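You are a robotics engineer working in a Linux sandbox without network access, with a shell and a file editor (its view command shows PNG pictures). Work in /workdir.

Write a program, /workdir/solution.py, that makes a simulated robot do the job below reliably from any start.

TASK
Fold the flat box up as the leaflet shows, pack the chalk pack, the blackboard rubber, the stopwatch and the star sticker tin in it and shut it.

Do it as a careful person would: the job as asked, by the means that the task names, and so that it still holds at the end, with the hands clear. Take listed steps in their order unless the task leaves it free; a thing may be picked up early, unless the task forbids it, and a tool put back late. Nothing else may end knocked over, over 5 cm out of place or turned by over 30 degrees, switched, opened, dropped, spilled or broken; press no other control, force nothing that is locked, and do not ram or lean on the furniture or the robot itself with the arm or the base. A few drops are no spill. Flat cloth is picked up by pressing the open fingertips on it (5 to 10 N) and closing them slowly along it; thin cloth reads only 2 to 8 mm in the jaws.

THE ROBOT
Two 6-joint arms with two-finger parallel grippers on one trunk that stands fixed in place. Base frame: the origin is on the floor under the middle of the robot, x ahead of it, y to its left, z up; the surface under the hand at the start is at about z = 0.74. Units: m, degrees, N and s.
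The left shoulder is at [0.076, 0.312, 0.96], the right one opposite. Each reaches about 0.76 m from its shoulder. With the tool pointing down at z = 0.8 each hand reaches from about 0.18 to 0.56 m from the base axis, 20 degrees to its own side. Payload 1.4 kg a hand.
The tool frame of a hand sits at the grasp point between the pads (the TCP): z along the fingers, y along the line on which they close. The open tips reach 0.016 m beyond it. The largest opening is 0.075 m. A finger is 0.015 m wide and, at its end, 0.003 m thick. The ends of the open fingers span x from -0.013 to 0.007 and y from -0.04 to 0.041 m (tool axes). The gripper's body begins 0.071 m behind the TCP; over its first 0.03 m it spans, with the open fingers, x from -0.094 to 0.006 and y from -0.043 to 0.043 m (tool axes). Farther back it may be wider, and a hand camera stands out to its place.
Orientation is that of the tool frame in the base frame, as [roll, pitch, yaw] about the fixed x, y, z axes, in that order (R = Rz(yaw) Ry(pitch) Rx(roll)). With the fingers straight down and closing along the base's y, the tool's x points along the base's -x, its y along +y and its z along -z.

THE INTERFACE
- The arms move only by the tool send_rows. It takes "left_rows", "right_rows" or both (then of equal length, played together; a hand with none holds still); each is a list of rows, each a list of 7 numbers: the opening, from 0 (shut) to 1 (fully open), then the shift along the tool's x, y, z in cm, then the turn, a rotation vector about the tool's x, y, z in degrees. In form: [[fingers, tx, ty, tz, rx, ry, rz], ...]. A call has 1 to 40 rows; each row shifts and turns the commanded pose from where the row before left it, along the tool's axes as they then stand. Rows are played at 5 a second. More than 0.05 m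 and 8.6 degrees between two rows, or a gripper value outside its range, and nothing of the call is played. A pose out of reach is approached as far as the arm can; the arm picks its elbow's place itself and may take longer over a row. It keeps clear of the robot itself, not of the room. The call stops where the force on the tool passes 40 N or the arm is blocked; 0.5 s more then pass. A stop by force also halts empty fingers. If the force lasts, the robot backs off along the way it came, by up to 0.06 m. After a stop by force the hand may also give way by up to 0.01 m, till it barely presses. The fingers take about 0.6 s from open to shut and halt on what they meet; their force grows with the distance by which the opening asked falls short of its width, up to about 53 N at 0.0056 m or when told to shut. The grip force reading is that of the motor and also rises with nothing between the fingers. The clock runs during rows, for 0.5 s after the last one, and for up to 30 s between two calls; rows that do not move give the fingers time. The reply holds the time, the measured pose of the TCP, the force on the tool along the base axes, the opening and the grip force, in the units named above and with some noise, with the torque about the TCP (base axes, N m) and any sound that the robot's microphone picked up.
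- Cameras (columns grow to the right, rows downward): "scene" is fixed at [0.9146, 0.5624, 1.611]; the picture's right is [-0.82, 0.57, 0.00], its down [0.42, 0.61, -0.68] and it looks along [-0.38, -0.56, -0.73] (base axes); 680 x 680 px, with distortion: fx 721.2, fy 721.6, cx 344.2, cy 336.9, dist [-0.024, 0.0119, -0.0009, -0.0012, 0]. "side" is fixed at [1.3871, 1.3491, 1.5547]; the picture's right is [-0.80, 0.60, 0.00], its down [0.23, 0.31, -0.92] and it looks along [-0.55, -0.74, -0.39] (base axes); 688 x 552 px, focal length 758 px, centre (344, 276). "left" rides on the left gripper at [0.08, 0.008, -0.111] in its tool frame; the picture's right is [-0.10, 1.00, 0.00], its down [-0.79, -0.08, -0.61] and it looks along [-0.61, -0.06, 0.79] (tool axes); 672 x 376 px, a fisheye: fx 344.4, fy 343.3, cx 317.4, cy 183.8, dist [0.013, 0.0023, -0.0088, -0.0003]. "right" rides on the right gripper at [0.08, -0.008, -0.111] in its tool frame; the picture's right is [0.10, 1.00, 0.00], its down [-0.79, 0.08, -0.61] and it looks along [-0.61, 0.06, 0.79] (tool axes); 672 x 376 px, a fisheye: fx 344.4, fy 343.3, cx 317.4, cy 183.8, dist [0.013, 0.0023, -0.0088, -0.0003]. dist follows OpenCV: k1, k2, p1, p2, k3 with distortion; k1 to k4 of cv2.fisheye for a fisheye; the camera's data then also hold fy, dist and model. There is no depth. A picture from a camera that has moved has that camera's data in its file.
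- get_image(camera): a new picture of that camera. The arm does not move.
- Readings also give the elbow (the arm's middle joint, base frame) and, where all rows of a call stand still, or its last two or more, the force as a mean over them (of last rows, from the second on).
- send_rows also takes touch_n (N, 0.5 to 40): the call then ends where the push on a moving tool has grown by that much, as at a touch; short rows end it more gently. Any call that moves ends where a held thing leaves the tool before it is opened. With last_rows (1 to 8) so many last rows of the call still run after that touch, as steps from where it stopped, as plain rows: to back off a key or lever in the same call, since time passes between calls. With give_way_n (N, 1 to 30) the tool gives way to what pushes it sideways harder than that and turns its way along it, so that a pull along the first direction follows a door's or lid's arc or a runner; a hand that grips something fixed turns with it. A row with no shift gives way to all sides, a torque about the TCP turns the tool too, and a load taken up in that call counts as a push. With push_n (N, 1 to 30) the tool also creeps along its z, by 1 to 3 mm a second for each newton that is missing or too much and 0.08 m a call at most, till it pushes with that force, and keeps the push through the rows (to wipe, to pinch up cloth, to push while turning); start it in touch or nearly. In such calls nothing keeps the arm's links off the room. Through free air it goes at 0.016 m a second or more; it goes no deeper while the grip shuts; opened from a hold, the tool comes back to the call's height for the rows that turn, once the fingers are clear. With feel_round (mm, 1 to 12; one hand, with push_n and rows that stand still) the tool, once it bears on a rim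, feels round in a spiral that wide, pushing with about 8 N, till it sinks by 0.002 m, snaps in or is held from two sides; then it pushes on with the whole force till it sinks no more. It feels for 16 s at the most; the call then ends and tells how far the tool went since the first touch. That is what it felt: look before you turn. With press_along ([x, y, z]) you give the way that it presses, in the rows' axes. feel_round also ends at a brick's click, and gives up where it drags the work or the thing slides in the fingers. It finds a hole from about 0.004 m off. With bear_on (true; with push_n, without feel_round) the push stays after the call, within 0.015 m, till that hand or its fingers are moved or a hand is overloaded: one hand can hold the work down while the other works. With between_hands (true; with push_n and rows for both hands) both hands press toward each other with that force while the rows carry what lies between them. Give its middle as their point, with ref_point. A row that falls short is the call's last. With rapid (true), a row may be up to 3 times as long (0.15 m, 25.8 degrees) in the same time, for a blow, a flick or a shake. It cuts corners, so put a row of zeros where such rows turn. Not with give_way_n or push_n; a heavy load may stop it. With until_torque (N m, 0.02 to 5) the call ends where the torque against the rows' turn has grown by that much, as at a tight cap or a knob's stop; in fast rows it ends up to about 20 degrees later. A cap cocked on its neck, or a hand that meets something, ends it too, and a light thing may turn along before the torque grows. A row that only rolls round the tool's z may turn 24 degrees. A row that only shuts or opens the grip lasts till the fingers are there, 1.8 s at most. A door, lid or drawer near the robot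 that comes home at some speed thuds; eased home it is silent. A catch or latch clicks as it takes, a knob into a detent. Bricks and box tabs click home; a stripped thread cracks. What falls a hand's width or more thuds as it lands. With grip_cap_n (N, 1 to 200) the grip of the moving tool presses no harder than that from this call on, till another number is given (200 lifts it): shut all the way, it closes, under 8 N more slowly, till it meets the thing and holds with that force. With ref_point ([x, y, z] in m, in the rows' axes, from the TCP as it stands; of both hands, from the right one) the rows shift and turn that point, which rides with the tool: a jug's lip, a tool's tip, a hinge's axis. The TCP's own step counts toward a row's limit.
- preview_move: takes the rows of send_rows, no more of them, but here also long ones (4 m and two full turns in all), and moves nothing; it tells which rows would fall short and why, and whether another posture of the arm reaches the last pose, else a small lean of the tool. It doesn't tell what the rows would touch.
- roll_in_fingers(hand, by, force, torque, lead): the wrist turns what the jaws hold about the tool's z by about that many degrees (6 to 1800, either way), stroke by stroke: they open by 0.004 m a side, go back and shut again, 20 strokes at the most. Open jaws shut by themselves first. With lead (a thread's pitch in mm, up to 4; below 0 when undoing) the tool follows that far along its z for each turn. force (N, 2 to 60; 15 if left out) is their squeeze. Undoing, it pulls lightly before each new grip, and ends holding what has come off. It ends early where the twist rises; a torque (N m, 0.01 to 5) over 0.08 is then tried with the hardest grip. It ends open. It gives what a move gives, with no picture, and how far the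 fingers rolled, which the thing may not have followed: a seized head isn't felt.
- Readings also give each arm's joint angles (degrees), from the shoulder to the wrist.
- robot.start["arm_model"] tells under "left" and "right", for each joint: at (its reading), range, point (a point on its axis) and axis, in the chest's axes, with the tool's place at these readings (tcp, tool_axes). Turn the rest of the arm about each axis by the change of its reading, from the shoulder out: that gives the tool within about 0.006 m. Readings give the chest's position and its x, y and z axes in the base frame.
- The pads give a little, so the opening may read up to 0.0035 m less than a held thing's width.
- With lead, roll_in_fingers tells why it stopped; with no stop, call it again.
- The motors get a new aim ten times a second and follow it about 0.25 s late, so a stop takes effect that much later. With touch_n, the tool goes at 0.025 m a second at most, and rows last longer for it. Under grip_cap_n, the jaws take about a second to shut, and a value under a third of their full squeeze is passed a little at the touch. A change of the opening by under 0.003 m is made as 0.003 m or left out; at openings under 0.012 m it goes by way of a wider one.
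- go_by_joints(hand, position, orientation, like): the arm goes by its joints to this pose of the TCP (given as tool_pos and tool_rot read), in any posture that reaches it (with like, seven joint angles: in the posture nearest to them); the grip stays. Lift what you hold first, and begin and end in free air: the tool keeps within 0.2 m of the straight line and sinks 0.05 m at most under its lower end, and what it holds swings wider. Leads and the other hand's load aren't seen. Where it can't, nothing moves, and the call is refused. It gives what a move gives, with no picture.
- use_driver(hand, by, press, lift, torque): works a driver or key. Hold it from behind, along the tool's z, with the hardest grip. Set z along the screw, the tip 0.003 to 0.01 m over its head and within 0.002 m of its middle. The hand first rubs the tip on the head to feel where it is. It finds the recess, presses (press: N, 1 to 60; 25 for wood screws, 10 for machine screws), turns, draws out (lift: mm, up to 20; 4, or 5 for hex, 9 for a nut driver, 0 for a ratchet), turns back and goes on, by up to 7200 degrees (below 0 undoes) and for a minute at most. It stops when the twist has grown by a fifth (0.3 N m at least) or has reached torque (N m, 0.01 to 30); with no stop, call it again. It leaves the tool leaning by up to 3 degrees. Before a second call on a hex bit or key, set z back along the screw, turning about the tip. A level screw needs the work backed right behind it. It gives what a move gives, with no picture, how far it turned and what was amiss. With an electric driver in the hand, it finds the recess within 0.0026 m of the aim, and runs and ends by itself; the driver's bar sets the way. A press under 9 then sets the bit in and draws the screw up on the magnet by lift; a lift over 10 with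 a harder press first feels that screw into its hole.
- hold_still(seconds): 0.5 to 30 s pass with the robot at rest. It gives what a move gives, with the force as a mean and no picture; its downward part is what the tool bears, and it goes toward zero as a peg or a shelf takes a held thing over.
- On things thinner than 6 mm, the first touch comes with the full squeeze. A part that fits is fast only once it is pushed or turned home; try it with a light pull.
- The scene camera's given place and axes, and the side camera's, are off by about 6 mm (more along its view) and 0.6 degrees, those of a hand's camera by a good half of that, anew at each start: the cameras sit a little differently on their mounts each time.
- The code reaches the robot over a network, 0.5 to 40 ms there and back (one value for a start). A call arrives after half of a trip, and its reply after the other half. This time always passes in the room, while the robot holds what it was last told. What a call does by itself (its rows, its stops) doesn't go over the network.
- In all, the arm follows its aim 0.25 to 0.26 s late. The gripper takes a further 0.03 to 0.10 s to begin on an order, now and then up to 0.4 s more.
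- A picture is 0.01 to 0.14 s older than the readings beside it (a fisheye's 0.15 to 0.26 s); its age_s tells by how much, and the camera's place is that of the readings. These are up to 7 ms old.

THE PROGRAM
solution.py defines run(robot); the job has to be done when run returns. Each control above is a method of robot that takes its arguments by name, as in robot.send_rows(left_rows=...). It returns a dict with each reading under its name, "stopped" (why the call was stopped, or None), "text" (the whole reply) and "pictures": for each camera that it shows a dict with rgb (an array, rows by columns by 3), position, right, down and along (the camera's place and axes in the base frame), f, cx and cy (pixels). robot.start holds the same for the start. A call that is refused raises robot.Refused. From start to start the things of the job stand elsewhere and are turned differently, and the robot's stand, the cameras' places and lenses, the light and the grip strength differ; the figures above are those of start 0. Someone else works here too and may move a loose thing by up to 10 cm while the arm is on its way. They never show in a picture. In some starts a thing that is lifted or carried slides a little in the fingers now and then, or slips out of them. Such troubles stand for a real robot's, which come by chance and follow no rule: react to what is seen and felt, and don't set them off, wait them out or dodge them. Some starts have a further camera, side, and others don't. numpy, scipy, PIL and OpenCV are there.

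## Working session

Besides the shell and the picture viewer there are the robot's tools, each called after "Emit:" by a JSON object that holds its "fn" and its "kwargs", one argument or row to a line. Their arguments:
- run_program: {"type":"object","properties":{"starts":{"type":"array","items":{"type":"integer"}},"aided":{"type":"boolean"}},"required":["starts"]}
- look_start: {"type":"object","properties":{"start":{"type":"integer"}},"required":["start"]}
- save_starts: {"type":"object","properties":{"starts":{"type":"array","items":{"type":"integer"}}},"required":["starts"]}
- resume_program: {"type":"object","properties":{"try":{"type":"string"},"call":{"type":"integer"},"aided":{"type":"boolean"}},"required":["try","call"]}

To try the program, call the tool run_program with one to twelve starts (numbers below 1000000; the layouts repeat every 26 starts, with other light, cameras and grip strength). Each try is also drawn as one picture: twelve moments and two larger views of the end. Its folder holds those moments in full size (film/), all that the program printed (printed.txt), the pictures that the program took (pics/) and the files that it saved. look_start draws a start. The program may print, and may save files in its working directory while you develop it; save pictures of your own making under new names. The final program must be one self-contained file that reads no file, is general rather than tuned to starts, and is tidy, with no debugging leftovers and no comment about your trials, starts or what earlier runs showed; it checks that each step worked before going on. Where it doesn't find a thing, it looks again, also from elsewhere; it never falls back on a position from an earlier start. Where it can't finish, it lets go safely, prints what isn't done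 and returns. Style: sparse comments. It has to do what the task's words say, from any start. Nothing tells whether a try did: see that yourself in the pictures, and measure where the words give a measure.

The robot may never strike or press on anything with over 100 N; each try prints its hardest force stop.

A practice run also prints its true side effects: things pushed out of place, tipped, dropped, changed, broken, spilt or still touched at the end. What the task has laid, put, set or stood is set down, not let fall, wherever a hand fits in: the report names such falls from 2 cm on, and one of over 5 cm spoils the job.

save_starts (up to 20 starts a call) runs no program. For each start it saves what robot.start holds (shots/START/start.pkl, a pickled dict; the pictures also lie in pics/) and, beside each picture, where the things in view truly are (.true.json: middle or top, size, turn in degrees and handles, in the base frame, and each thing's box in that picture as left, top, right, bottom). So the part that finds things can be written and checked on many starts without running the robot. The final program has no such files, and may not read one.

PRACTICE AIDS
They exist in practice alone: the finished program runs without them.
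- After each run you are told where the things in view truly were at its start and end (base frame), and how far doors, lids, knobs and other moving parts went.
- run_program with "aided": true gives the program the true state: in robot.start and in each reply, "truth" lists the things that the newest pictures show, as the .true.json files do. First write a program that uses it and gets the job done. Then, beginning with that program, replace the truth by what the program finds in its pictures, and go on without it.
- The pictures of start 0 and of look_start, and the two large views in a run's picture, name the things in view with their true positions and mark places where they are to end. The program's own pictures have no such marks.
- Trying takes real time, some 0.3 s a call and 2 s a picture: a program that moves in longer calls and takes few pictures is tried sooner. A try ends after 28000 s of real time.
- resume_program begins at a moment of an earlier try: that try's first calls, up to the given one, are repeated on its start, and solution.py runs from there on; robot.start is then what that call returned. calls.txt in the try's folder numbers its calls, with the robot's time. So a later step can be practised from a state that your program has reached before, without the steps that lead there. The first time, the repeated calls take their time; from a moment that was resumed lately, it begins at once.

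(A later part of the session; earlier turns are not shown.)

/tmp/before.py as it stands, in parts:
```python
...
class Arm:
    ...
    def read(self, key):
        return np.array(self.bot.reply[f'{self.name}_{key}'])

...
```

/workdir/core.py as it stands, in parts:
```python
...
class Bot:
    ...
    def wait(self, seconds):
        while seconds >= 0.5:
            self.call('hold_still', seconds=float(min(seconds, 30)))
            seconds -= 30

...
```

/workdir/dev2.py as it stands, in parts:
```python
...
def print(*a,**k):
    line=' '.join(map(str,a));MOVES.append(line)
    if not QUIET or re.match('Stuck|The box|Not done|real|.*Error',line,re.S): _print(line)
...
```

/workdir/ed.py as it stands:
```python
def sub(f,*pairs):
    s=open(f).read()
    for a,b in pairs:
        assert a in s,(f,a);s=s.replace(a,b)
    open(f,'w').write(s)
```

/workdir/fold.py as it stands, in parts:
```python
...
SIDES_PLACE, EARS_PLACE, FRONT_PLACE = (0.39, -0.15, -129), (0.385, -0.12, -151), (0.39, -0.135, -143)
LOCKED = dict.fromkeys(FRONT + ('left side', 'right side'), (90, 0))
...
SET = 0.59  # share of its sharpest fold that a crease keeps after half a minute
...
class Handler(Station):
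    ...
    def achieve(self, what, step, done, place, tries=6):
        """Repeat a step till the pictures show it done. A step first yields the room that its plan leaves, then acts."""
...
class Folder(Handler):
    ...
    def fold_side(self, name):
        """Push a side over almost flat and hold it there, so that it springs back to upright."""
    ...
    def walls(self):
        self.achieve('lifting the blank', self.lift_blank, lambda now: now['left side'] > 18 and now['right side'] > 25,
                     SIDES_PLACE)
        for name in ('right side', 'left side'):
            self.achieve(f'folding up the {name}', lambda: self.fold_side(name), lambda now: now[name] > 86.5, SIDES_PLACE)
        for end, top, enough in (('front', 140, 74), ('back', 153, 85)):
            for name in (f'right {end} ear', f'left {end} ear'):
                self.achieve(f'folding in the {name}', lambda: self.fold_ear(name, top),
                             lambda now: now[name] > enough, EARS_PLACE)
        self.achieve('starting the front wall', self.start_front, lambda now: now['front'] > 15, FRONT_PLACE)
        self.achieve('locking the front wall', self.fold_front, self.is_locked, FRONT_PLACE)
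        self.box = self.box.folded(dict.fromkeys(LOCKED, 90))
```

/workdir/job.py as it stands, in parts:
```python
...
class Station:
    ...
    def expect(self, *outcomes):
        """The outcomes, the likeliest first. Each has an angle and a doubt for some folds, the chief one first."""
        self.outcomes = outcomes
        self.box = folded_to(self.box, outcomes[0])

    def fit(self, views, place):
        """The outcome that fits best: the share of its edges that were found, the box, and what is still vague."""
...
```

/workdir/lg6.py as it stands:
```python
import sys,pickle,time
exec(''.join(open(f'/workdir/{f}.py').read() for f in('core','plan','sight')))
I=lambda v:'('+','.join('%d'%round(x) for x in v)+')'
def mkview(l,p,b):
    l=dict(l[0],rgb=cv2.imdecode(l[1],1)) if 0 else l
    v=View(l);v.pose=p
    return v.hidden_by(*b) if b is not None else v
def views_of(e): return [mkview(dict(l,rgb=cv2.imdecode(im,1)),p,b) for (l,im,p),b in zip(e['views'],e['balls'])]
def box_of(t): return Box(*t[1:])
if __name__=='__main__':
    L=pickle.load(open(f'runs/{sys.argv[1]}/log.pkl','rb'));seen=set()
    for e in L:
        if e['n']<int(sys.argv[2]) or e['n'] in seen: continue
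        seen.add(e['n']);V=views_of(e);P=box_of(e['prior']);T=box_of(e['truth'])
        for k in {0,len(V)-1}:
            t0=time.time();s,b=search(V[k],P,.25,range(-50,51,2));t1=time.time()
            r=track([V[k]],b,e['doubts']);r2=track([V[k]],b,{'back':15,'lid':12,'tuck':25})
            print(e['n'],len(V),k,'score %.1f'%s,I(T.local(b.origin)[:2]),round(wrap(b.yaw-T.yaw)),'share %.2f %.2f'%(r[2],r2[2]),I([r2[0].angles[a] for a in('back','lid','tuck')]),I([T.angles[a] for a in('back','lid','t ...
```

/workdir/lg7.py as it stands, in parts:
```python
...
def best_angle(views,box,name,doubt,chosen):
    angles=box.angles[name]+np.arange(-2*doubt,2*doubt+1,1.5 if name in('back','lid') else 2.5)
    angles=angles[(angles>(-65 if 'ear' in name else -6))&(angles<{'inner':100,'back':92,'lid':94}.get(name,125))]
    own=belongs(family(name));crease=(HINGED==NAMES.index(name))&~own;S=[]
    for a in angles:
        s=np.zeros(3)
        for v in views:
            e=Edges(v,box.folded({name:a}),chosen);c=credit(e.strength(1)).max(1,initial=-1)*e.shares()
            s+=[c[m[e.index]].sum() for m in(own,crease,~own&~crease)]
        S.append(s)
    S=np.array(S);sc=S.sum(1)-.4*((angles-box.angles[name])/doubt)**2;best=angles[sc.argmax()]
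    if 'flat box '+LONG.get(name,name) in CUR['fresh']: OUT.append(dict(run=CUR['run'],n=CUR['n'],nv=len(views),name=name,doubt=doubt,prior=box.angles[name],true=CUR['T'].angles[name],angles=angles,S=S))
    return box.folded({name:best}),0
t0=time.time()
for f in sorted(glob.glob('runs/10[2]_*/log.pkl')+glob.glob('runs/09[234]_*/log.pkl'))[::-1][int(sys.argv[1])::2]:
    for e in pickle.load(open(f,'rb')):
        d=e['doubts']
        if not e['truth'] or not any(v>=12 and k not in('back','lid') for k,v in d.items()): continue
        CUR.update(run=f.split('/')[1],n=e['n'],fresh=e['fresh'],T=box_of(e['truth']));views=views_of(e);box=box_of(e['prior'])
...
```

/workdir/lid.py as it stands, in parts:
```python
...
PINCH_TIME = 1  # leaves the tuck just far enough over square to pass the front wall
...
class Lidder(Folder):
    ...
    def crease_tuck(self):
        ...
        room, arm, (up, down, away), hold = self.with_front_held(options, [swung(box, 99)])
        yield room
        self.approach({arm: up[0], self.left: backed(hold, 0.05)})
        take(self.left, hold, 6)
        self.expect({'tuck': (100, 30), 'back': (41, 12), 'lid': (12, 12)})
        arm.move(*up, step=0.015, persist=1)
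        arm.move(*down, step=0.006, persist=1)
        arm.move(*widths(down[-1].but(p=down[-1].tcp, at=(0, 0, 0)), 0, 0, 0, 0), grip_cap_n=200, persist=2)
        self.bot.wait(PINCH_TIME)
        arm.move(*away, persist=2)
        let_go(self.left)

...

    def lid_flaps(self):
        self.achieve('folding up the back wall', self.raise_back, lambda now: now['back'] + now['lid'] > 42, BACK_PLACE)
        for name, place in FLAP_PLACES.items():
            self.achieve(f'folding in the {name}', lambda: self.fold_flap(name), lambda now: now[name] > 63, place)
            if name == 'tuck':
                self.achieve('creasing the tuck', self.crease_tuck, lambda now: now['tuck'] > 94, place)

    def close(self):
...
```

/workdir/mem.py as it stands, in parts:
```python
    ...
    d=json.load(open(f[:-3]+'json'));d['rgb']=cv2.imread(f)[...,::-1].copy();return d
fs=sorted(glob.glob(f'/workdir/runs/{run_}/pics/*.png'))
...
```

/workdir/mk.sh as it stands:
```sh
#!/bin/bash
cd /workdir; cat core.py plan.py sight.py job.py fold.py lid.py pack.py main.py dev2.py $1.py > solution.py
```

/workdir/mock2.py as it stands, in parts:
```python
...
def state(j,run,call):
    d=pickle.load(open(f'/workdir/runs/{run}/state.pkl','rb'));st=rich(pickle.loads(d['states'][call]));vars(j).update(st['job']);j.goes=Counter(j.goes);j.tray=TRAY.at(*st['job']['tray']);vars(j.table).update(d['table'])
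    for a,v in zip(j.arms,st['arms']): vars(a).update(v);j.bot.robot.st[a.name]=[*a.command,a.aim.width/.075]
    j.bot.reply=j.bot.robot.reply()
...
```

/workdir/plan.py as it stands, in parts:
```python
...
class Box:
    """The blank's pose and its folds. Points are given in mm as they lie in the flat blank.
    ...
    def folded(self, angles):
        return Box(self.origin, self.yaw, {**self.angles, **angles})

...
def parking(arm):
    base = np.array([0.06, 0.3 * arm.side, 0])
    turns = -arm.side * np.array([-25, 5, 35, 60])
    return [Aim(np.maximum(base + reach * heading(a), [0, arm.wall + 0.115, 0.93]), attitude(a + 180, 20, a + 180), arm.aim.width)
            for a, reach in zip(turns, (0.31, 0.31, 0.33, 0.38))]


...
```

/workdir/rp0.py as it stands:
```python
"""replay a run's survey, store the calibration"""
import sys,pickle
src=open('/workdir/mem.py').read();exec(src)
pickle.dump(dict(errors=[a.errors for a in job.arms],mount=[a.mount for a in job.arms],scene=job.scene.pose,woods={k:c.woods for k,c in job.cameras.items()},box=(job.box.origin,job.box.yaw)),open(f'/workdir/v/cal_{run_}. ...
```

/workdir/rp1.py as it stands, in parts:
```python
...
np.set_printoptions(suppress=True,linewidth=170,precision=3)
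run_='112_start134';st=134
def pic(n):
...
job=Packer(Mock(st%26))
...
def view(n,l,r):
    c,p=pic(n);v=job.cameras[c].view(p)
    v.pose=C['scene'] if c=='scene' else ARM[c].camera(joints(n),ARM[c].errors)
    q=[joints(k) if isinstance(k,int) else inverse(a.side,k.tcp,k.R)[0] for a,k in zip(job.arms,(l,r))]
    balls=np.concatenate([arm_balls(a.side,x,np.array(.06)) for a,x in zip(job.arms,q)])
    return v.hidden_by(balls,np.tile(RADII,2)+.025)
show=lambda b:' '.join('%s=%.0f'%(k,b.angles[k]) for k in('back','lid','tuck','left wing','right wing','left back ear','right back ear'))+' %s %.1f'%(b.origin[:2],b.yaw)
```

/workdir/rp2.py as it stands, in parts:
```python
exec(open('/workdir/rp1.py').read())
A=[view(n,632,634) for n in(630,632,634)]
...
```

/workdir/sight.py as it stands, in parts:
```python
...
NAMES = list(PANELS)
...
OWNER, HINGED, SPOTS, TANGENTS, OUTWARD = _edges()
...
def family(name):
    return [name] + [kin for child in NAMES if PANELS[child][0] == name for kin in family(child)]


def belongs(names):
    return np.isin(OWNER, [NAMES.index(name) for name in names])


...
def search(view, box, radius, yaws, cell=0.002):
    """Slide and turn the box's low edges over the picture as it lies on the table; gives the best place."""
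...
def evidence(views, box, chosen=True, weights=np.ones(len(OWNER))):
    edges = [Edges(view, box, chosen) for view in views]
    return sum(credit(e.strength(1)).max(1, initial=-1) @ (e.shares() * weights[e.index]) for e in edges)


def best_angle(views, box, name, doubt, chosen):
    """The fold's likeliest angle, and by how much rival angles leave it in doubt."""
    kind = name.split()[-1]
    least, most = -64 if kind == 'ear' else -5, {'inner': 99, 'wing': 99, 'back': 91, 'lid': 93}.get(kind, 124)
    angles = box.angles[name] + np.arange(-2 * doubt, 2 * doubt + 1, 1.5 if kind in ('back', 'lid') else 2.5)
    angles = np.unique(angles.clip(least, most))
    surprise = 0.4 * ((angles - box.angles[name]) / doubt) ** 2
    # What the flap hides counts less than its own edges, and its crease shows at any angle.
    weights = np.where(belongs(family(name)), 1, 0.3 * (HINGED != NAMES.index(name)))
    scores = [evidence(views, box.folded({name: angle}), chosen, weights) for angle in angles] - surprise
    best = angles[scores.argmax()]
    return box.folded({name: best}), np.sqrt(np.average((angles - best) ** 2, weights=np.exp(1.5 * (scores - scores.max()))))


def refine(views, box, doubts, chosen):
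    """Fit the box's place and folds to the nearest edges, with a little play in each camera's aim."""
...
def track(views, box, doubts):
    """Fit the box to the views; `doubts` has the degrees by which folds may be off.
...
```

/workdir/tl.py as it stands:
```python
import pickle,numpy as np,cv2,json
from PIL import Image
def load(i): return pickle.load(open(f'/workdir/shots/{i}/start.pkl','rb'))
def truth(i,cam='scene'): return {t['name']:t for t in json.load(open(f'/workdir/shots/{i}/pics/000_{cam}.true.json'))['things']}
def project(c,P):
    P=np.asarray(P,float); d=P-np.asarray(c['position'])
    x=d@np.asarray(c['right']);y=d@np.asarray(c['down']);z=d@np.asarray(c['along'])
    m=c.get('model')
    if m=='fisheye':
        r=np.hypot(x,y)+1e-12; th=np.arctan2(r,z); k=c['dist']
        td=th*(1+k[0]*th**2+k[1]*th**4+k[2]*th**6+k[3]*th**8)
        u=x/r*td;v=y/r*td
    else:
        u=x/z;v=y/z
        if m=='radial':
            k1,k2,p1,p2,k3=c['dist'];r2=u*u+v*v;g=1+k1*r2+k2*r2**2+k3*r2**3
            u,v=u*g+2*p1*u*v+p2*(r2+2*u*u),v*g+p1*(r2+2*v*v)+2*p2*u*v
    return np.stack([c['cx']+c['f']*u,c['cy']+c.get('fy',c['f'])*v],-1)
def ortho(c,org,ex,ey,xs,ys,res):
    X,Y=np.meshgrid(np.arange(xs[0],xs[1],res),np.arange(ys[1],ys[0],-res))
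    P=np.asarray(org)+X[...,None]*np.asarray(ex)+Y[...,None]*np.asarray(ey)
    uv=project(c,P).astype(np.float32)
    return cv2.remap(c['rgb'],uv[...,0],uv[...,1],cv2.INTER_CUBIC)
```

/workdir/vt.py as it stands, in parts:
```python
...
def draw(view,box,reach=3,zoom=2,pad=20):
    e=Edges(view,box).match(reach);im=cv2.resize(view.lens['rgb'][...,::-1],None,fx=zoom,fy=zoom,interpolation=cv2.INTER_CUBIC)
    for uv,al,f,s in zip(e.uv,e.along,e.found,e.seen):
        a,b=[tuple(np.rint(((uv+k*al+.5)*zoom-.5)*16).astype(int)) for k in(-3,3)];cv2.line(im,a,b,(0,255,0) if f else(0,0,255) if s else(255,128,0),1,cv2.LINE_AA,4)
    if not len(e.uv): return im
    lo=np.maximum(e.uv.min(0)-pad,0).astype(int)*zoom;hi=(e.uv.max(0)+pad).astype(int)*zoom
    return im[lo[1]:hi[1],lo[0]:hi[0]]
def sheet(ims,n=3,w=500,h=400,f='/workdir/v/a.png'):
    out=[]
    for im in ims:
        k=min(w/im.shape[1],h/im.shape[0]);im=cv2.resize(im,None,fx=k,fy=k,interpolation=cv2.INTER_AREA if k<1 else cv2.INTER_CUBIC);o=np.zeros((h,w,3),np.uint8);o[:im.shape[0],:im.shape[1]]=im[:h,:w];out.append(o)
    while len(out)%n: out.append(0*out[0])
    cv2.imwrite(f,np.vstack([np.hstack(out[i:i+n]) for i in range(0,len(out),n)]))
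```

View /workdir/runs/114_start148/film.png

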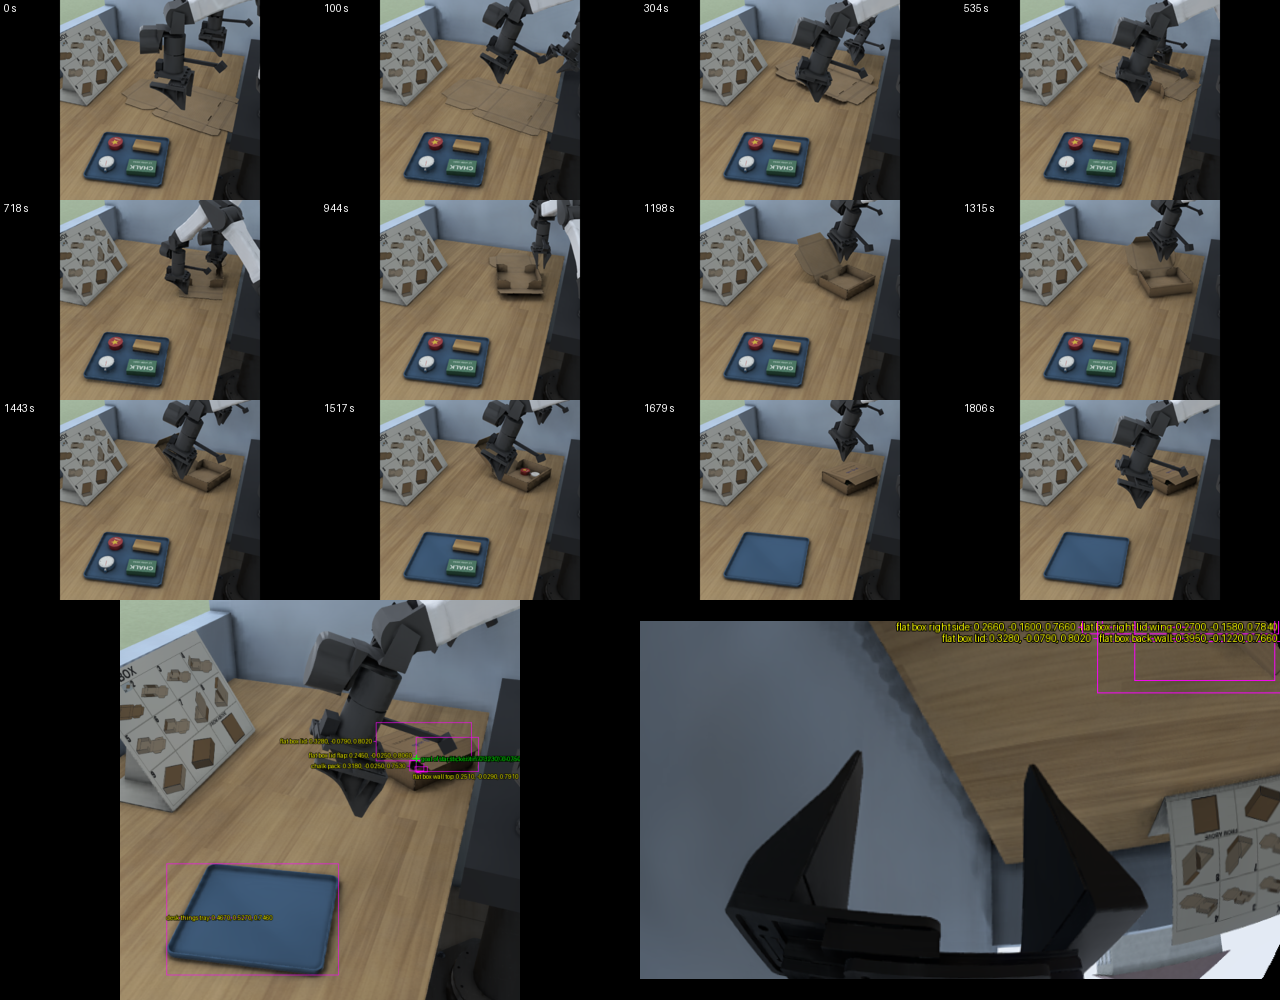

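```bash
cd /workdir && export OMP_NUM_THREADS=1 OPENBLAS_NUM_THREADS=1; ls runs/114_start148/pics | grep png | sort -n | awk -F_ '$1>735' | sed 's/.png//; s/_scene/s/; s/_left/l/; s/_right/r/' | tr '\n' ' '; echo; grep -v preview runs/114_start148/calls.txt | awk '$1>690 && $1<900 {printf "%s:%s:%s ", $1,int($2),substr($4,1,1)}'; python rp0.py 114_start148 | tail -1
```

```text
736s 738l 740r 746l 766s 768l 770r 776l 785s 787l 789r 795l 804s 806l 808r 814l 832s 834l 836r 841s 845r 851l 860s 862l 864r 870l 879s 881l 883r 889l 907s 909l 911r 916s 920r 926l 932l 941s 943l 945r 953r 971s 973l 975r 981l 990s 992l 994r 999s 1005l 1021l 1030s 1032l 1034r 1039s 1045l 1061l 1070s 1072l 1074r 1079s 1085l 1101l 1110s 1112l 1114r 1119s 1125l 1143l 1152s 1154l 1156r 1162l 1171s 1173l 1175r 1183l 1228s 1230l 1232r 1237s 1241r 1247l 1252s 1256l 1262r 1268l 1276r 1284l 
691:1048:s 693:1050:s 694:1050:g 695:1051:h 696:1051:g 697:1053:h 698:1053:g 700:1060:s 702:1062:s 703:1063:h 704:1063:g 706:1064:s 708:1066:s 710:1068:s 712:1068:s 714:1070:s 716:1071:s 718:1076:s 719:1085:h 721:1089:s 723:1092:s 724:1092:g 725:1093:h 726:1093:g 727:1094:h 728:1094:g 730:1102:s 732:1104:s 733:1105:h 734:1105:g 736:1107:s 738:1109:s 740:1111:s 742:1114:s 743:1114:g 744:1115:h 745:1115:g 746:1116:h 747:1116:g 749:1122:s 751:1123:s 752:1124:h 753:1124:g 755:1125:s 757:1127:s 759:1130:s 761:1132:s 762:1132:g 763:1133:h 764:1133:g 765:1134:h 766:1134:g 768:1142:s 770:1146:s 771:1147:h 772:1147:g 774:1148:s 776:1151:s 778:1152:s 780:1154:s 782:1161:s 783:1181:h 785:1184:s 787:1186:s 789:1188:s 790:1188:g 791:1189:h 792:1189:g 793:1190:h 794:1190:g 796:1196:s 798:1198:s 799:1198:g 801:1202:s 802:1203:h 803:1203:g 805:1215:s 807:1218:s 808:1219:h 809:1219:g 811:1221:s 813:1223:s 815:1225:s 817:1228:s 818:1228:g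 819:1229:h 820:1229:g 821:1230:h 822:1230:g 824:1236:s 826:1237:s 827:1238:h 828:1238:g 830:1240:s 832:1241:s 834:1244:s 836:1247:s 837:1247:g 838:1248:h 839:1248:g 840:1249:h 841:1249:g 843:1260:s 845:1262:s 846:1263:h 847:1263:g 849:1265:s 851:1267:s 853:1268:s 855:1270:s 857:1277:s 858:1297:h 860:1299:s 862:1301:s 864:1304:s 865:1304:g 866:1305:h 867:1305:g 868:1306:h 869:1306:g 871:1312:s 873:1314:s 874:1314:g 876:1320:s 877:1321:h 878:1321:g 880:1328:s 882:1331:s 883:1332:h 884:1332:g 886:1339:s 888:1340:s 889:1341:h 890:1341:g 892:1342:s 894:1344:s 896:1348:s 898:1351:s 899:1351:g search_roughly 12.1s 192 294Traceback (most recent call last):
  File "/workdir/rp0.py", line 3, in <module>
    src=open('/workdir/mem.py').read();exec(src)
                                       ~~~~^^^^^
  File "<string>", line 25, in <module>
  File "<string>", line 1313, in survey
  File "<string>", line 1287, in find_blank
GiveUp: the flat box is nowhere to be seen
```

```bash
cd /workdir && export OMP_NUM_THREADS=1 OPENBLAS_NUM_THREADS=1; sed -i "s#fs=sorted(glob.glob(f'/workdir/runs/{run_}/pics/\*.png'))#fs=sorted(glob.glob(f'/workdir/runs/{run_}/pics/*.png'),key=lambda f:int(f.split('/')[-1].split('_')[0]))#" mem.py; python rp0.py 114_start148 | tail -1; sed -i "s/^run_='112_start134';st=134/run_=sys.argv[1] if sys.argv[1:] else '112_start134';st=int(run_.split('start')[1])/" rp1.py
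cat > rp3.py <<'E'
exec(open('/workdir/rp1.py').read())
A=[view(n,881,883) for n in(879,881,883)]
B=[view(n,909,911) for n in(907,909,911)]
S=view(916,parking(job.left)[1],parking(job.right)[1]);V=[view(920,parking(job.left)[1],920),view(926,926,920)]
b=Box([.365,-.09,.74],-160).folded({**dict.fromkeys(LOCKED,90),'back':38,'lid':5,'left back ear':90,'right back ear':90,'right wing':76,'tuck':76})
b=search(S,b,.1,range(-30,30,2))[1]
r=track(A,b.folded({'tuck':0}),{'back':25,'lid':10});print(show(r[0]),r[1:3]);b=r[0]
job.box=b
job.expect({'tuck':(SET*136,45),'back':(b.angles['back'],8),'lid':(b.angles['lid'],6)})
for vs in(B,B[1:]+[S],B[1:]+[S]+V[:1],B[1:]+[S]+V):
    s,bb,vague=job.fit(vs,job.box);print(round(s,2),show(bb),vague)
    if s>.6: job.box=bb
name='tuck';aimed,box=refine(vs,job.box,{'back':8,'lid':6},~belongs([name]))[:2]
w=np.where(belongs(family(name)),1,.3*(HINGED!=NAMES.index(name)));A=range(50,125,5)
print(*['%5d'%a for a in A])
for v in aimed: print(*['%5.1f'%(evidence([v],box.folded({name:a}),True,w)-evidence([v],box.folded({name:50}),True,w)) for a in A])
sheet([draw(v,box.folded({name:76})) for v in aimed],w=400,h=300)
E
python rp3.py 114_start148; for r in runs/113_* runs/102_*; do sed -n '/creasing the tuck/,/folding in the left wing/p' $r/moves.txt | grep -E 'tk=1[5-9][0-9]' | grep -oE 'tk=[0-9]+|w[0-9]+$' | tr '\n' ' '; echo; done
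```

```text
survey 185 242 [0.32994524 0.15782339 0.74      ] 260.13946622206606 [0.467 0.531 0.74 ] 12.0
back=40 lid=4 tuck=0 left wing=0 right wing=76 left back ear=90 right back ear=90 [ 0.336 -0.026] -147.5 (np.float64(105.16091897338629), np.float64(0.8060109289617486))
0.81 back=36 lid=2 tuck=78 left wing=0 right wing=76 left back ear=91 right back ear=90 [ 0.338 -0.025] -146.8 ['tuck']
0.79 back=36 lid=3 tuck=81 left wing=0 right wing=76 left back ear=92 right back ear=90 [ 0.339 -0.024] -146.9 ['tuck']
0.8 back=36 lid=2 tuck=123 left wing=0 right wing=76 left back ear=92 right back ear=90 [ 0.339 -0.024] -146.8 ['tuck']
0.81 back=36 lid=2 tuck=123 left wing=0 right wing=76 left back ear=92 right back ear=90 [ 0.339 -0.024] -146.7 ['tuck']
   50    55    60    65    70    75    80    85    90    95   100   105   110   115   120
  0.0   0.0   0.0   0.0   0.0   0.0   0.0   0.0   0.0   0.0   0.0   0.0   0.0   0.0   0.0
  0.0  -0.0   0.1   0.3   0.3   1.4   0.8   1.6   1.2   1.2   0.8   0.7   0.3  -0.0   0.1
  0.0   0.0   0.0   0.0   0.0   0.0   0.0   0.0   0.0   0.0   0.0   0.5   1.0   0.9   0.9
  0.0   0.0   0.0   0.0   0.0   0.0   0.0   0.0   0.0   0.0   0.5   1.2   1.9   2.0   4.1
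  0.0   0.3   1.1   3.2   7.0   7.4   7.1   4.6   3.5   3.7   3.9   5.2   6.5   4.0   4.8
tk=154 w21 tk=172 w7 
tk=154 w21 tk=172 w8 
tk=157 w19 tk=172 w8 
tk=154 w21 tk=172 w8 
tk=155 w20 tk=172 w8 
tk=155 w20 tk=172 w8 
tk=153 w21 tk=172 w8 
tk=156 w20 tk=172 w7 
tk=167 w12 tk=172 w7 tk=172 w9 
tk=168 w12 tk=172 w8 tk=172 w8 
tk=169 w11 tk=172 w8 tk=172 w9 
tk=166 w12 tk=172 w7 tk=172 w9 
tk=167 w12 tk=172 w8 tk=172 w9 
tk=170 w10 tk=172 w8 tk=172 w8 
tk=166 w13 tk=172 w7 tk=172 w8 
tk=169 w11 tk=172 w7 tk=172 w9 
```

View /workdir/v/a.png

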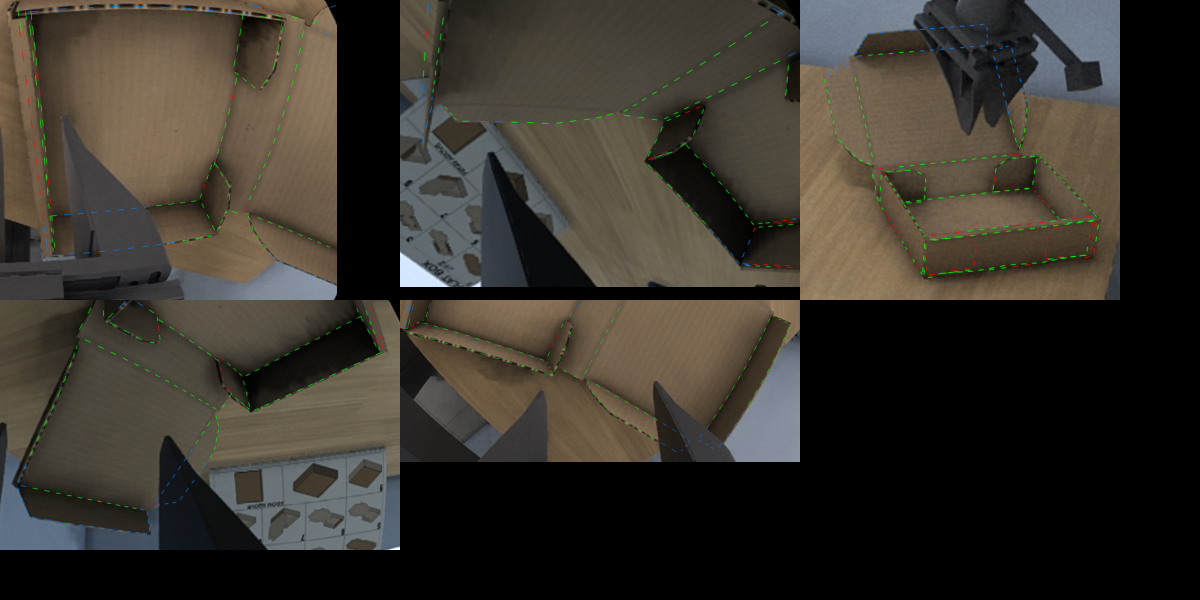

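```bash
cd /workdir && export OMP_NUM_THREADS=1 OPENBLAS_NUM_THREADS=1 && python - <<'E'
s=open('lg7.py').read()
s=s.replace("s=np.zeros(3)","s=np.zeros(5)").replace("""            s+=[c[m[e.index]].sum() for m in(own,crease,~own&~crease)]""","""            apart=e.uv[:,None]-e.uv
            O=(np.abs((apart*e.normal).sum(-1))<3*e.scale)&(np.abs((apart*e.along).sum(-1))<7*(e.along**2).sum(1))&(np.abs(e.normal@e.normal.T)>.95)
            o,k,r=own[e.index],crease[e.index],(~own&~crease)[e.index];ok=o&O[k].any(0);orr=o&O[r].any(0)&~ok
            s+=[c[m].sum() for m in(o&~ok&~orr,k,r,ok,orr)]""").replace("sc=S.sum(1)","sc=S@[1,0,.3,1,1]")
s=s.replace("glob.glob('runs/10[2]_*/log.pkl')+glob.glob('runs/09[234]_*/log.pkl')","glob.glob('runs/113_*/log.pkl')+glob.glob('runs/102_*/log.pkl')+glob.glob('runs/09[234]_*/log.pkl')").replace(">480",">500")
s=s.replace("if not e['truth'] or not any(v>=12 and k not in('back','lid') for k,v in d.items()): continue","if not e['truth'] or not any(v>=20 and k not in('back','lid') for k,v in d.items()): continue")
open('lg7.py','w').write(s)
E
python lg7.py 0 > v/l0.txt 2>&1 & python lg7.py 1 > v/l1.txt 2>&1; wait; tail -qn 1 v/l0.txt v/l1.txt
cat > an9.py <<'E'
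import pickle,numpy as np
from collections import defaultdict
R=pickle.load(open('v/ang0.pkl','rb'))+pickle.load(open('v/ang1.pkl','rb'))
ST={}
def final(r):
    if r['run'] not in ST: ST[r['run']]=set(pickle.load(open(f"runs/{r['run']}/state.pkl",'rb'))['states'])
    return r['n'] in ST[r['run']]
kind=lambda n:n.split()[-1]
for w,cap in(((1,1,1,1,1),0),((1,0,.3,1,1),0),((1,0,.3,0,.3),0),((1,0,.3,0,.3),1),((1,0,.3,1,1),1),((1,0,.6,0,.6),1),((1,0,1,0,1),1),((1,0,.3,.5,.6),1)):
    E=defaultdict(list);bad=[]
    for r in R:
        k=kind(r['name'])
        if k in('inner','lid','back') or r['doubt']<20 or not r['angles'][0]-3<r['true']<r['angles'][-1]+3: continue
        m=r['angles']<({'wing':100,'tuck':110,'ear':105,'side':105}.get(k,125) if cap else 125);A=r['angles'][m]
        sc=r['S'][m]@w-.4*((A-r['prior'])/r['doubt'])**2;b=A[sc.argmax()]
        sp=np.sqrt(np.average((A-b)**2,weights=np.exp(1.5*(sc-sc.max()))))
        E[k].append((abs(b-r['true'])>12,sp<=max(3,r['doubt']/8),final(r)))
    print(w,cap,' | '.join('%s bad %d sure %d/%d bs %d bf %d'%(k,e[:,0].sum(),e[:,1].sum(),len(e),(e[:,0]*e[:,1]).sum(),(e[:,0]*e[:,2]).sum()) for k,e in((k,np.array(e)) for k,e in E.items())))
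E
python an9.py
```

```text
runs/094_start99/log.pkl 361 518
runs/094_start97/log.pkl 358 519
(1, 1, 1, 1, 1) 0 side bad 2 sure 47/71 bs 0 bf 1 | ear bad 5 sure 127/225 bs 1 bf 1 | wing bad 17 sure 16/85 bs 1 bf 1 | tuck bad 4 sure 42/67 bs 1 bf 1
(1, 0, 0.3, 1, 1) 0 side bad 2 sure 48/71 bs 0 bf 1 | ear bad 2 sure 133/225 bs 0 bf 0 | wing bad 4 sure 51/85 bs 0 bf 1 | tuck bad 4 sure 36/67 bs 0 bf 1
(1, 0, 0.3, 0, 0.3) 0 side bad 2 sure 49/71 bs 0 bf 1 | ear bad 2 sure 124/225 bs 0 bf 0 | wing bad 4 sure 49/85 bs 0 bf 1 | tuck bad 4 sure 37/67 bs 1 bf 1
(1, 0, 0.3, 0, 0.3) 1 side bad 2 sure 49/71 bs 0 bf 1 | ear bad 2 sure 127/225 bs 0 bf 0 | wing bad 2 sure 52/85 bs 0 bf 1 | tuck bad 4 sure 41/67 bs 1 bf 1
(1, 0, 0.3, 1, 1) 1 side bad 2 sure 50/71 bs 0 bf 1 | ear bad 2 sure 133/225 bs 0 bf 0 | wing bad 0 sure 51/85 bs 0 bf 0 | tuck bad 4 sure 40/67 bs 0 bf 1
(1, 0, 0.6, 0, 0.6) 1 side bad 2 sure 47/71 bs 0 bf 1 | ear bad 2 sure 130/225 bs 0 bf 0 | wing bad 1 sure 52/85 bs 0 bf 1 | tuck bad 4 sure 44/67 bs 2 bf 1
(1, 0, 1, 0, 1) 1 side bad 2 sure 48/71 bs 0 bf 1 | ear bad 4 sure 126/225 bs 0 bf 1 | wing bad 1 sure 50/85 bs 0 bf 1 | tuck bad 4 sure 45/67 bs 2 bf 1
(1, 0, 0.3, 0.5, 0.6) 1 side bad 2 sure 50/71 bs 0 bf 1 | ear bad 2 sure 133/225 bs 0 bf 0 | wing bad 1 sure 51/85 bs 0 bf 1 | tuck bad 4 sure 41/67 bs 1 bf 1
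```

```bash
cd /workdir && export OMP_NUM_THREADS=1 OPENBLAS_NUM_THREADS=1 && python - <<'E'
from ed import sub
sub('sight.py',("{'inner': 99, 'wing': 99, 'back': 91, 'lid': 93}","{'inner': 99, 'wing': 99, 'tuck': 109, 'back': 91, 'lid': 93}"))
sub('lid.py',
('''        self.bot.wait(PINCH_TIME)
''','''        self.bot.wait(PINCH_TIME)
        self.goes['pinch'] += 0.0045 < arm.width < 0.013  # two layers of card
'''),
('''                self.achieve('creasing the tuck', self.crease_tuck, lambda now: now['tuck'] > 94, place)
''','''                self.achieve('creasing the tuck', self.crease_tuck, self.is_creased, place)
'''),
('''    def lid_flaps(self):
''','''    def is_creased(self, now):
        return self.goes['pinch'] > (0 if now['tuck'] > 94 else 1)

    def lid_flaps(self):
'''))
sub('fold.py',
('''            self.achieve(f'folding up the {name}', lambda: self.fold_side(name), lambda now: now[name] > 86.5, SIDES_PLACE)
''','''            self.achieve(f'folding up the {name}', lambda: self.fold_side(name),
                         lambda now: self.goes[name] and now[name] > 86.5, SIDES_PLACE)
'''))
E
python rp3.py 114_start148 | sed -n 2,5p; python fin.py && mkdir -p bak/fin5 && cp solution.py core.py plan.py sight.py job.py fold.py lid.py pack.py main.py bak/fin5/ && diff bak/fin4/solution.py solution.py; grep -n "def wait" -A6 core.py; grep -n "goes\[" pack.py
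```

```text
0.81 back=36 lid=2 tuck=78 left wing=0 right wing=76 left back ear=91 right back ear=90 [ 0.338 -0.025] -146.8 ['tuck']
0.79 back=36 lid=3 tuck=81 left wing=0 right wing=76 left back ear=92 right back ear=90 [ 0.339 -0.024] -146.9 ['tuck']
0.81 back=36 lid=2 tuck=113 left wing=0 right wing=76 left back ear=92 right back ear=90 [ 0.339 -0.024] -146.8 ['tuck']
0.82 back=36 lid=2 tuck=112 left wing=0 right wing=76 left back ear=92 right back ear=90 [ 0.339 -0.024] -146.7 ['tuck']
2617 lines; long: []
882c882
<     least, most = -64 if kind == 'ear' else -5, {'inner': 99, 'wing': 99, 'back': 91, 'lid': 93}.get(kind, 124)
---
>     least, most = -64 if kind == 'ear' else -5, {'inner': 99, 'wing': 99, 'tuck': 109, 'back': 91, 'lid': 93}.get(kind, 124)
1946c1946,1947
<             self.achieve(f'folding up the {name}', lambda: self.fold_side(name), lambda now: now[name] > 86.5, SIDES_PLACE)
---
>             self.achieve(f'folding up the {name}', lambda: self.fold_side(name),
>                          lambda now: self.goes[name] and now[name] > 86.5, SIDES_PLACE)
2116a2118
>         self.goes['pinch'] += 0.0045 < arm.width < 0.013  # two layers of card
2227a2230,2232
>     def is_creased(self, now):
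>         return self.goes['pinch'] > (0 if now['tuck'] > 94 else 1)
> 
2233c2238
<                 self.achieve('creasing the tuck', self.crease_tuck, lambda now: now['tuck'] > 94, place)
---
>                 self.achieve('creasing the tuck', self.crease_tuck, self.is_creased, place)
271:    def wait(self, seconds):
272-        while seconds >= 0.5:
273-            self.call('hold_still', seconds=float(min(seconds, 30)))
274-            seconds -= 30
275-
276-    def rows(self, paths):
277-        """Per row, each arm's numbers and the state that they leave it in."""
125:        self.loose = {name: thing for name, thing in spotted.items() if thing and (name != wanted or self.goes[name] % 4 < 3)}
136:            self.goes[wanted] = 0
306:        if room < 0.005 and self.floor_under(self.loose[name].origin) == TABLE + TRAY_FLOOR and self.goes['tray'] < 4:
307:            self.goes['tray'] += 1
311:        self.goes[name] += 1
```

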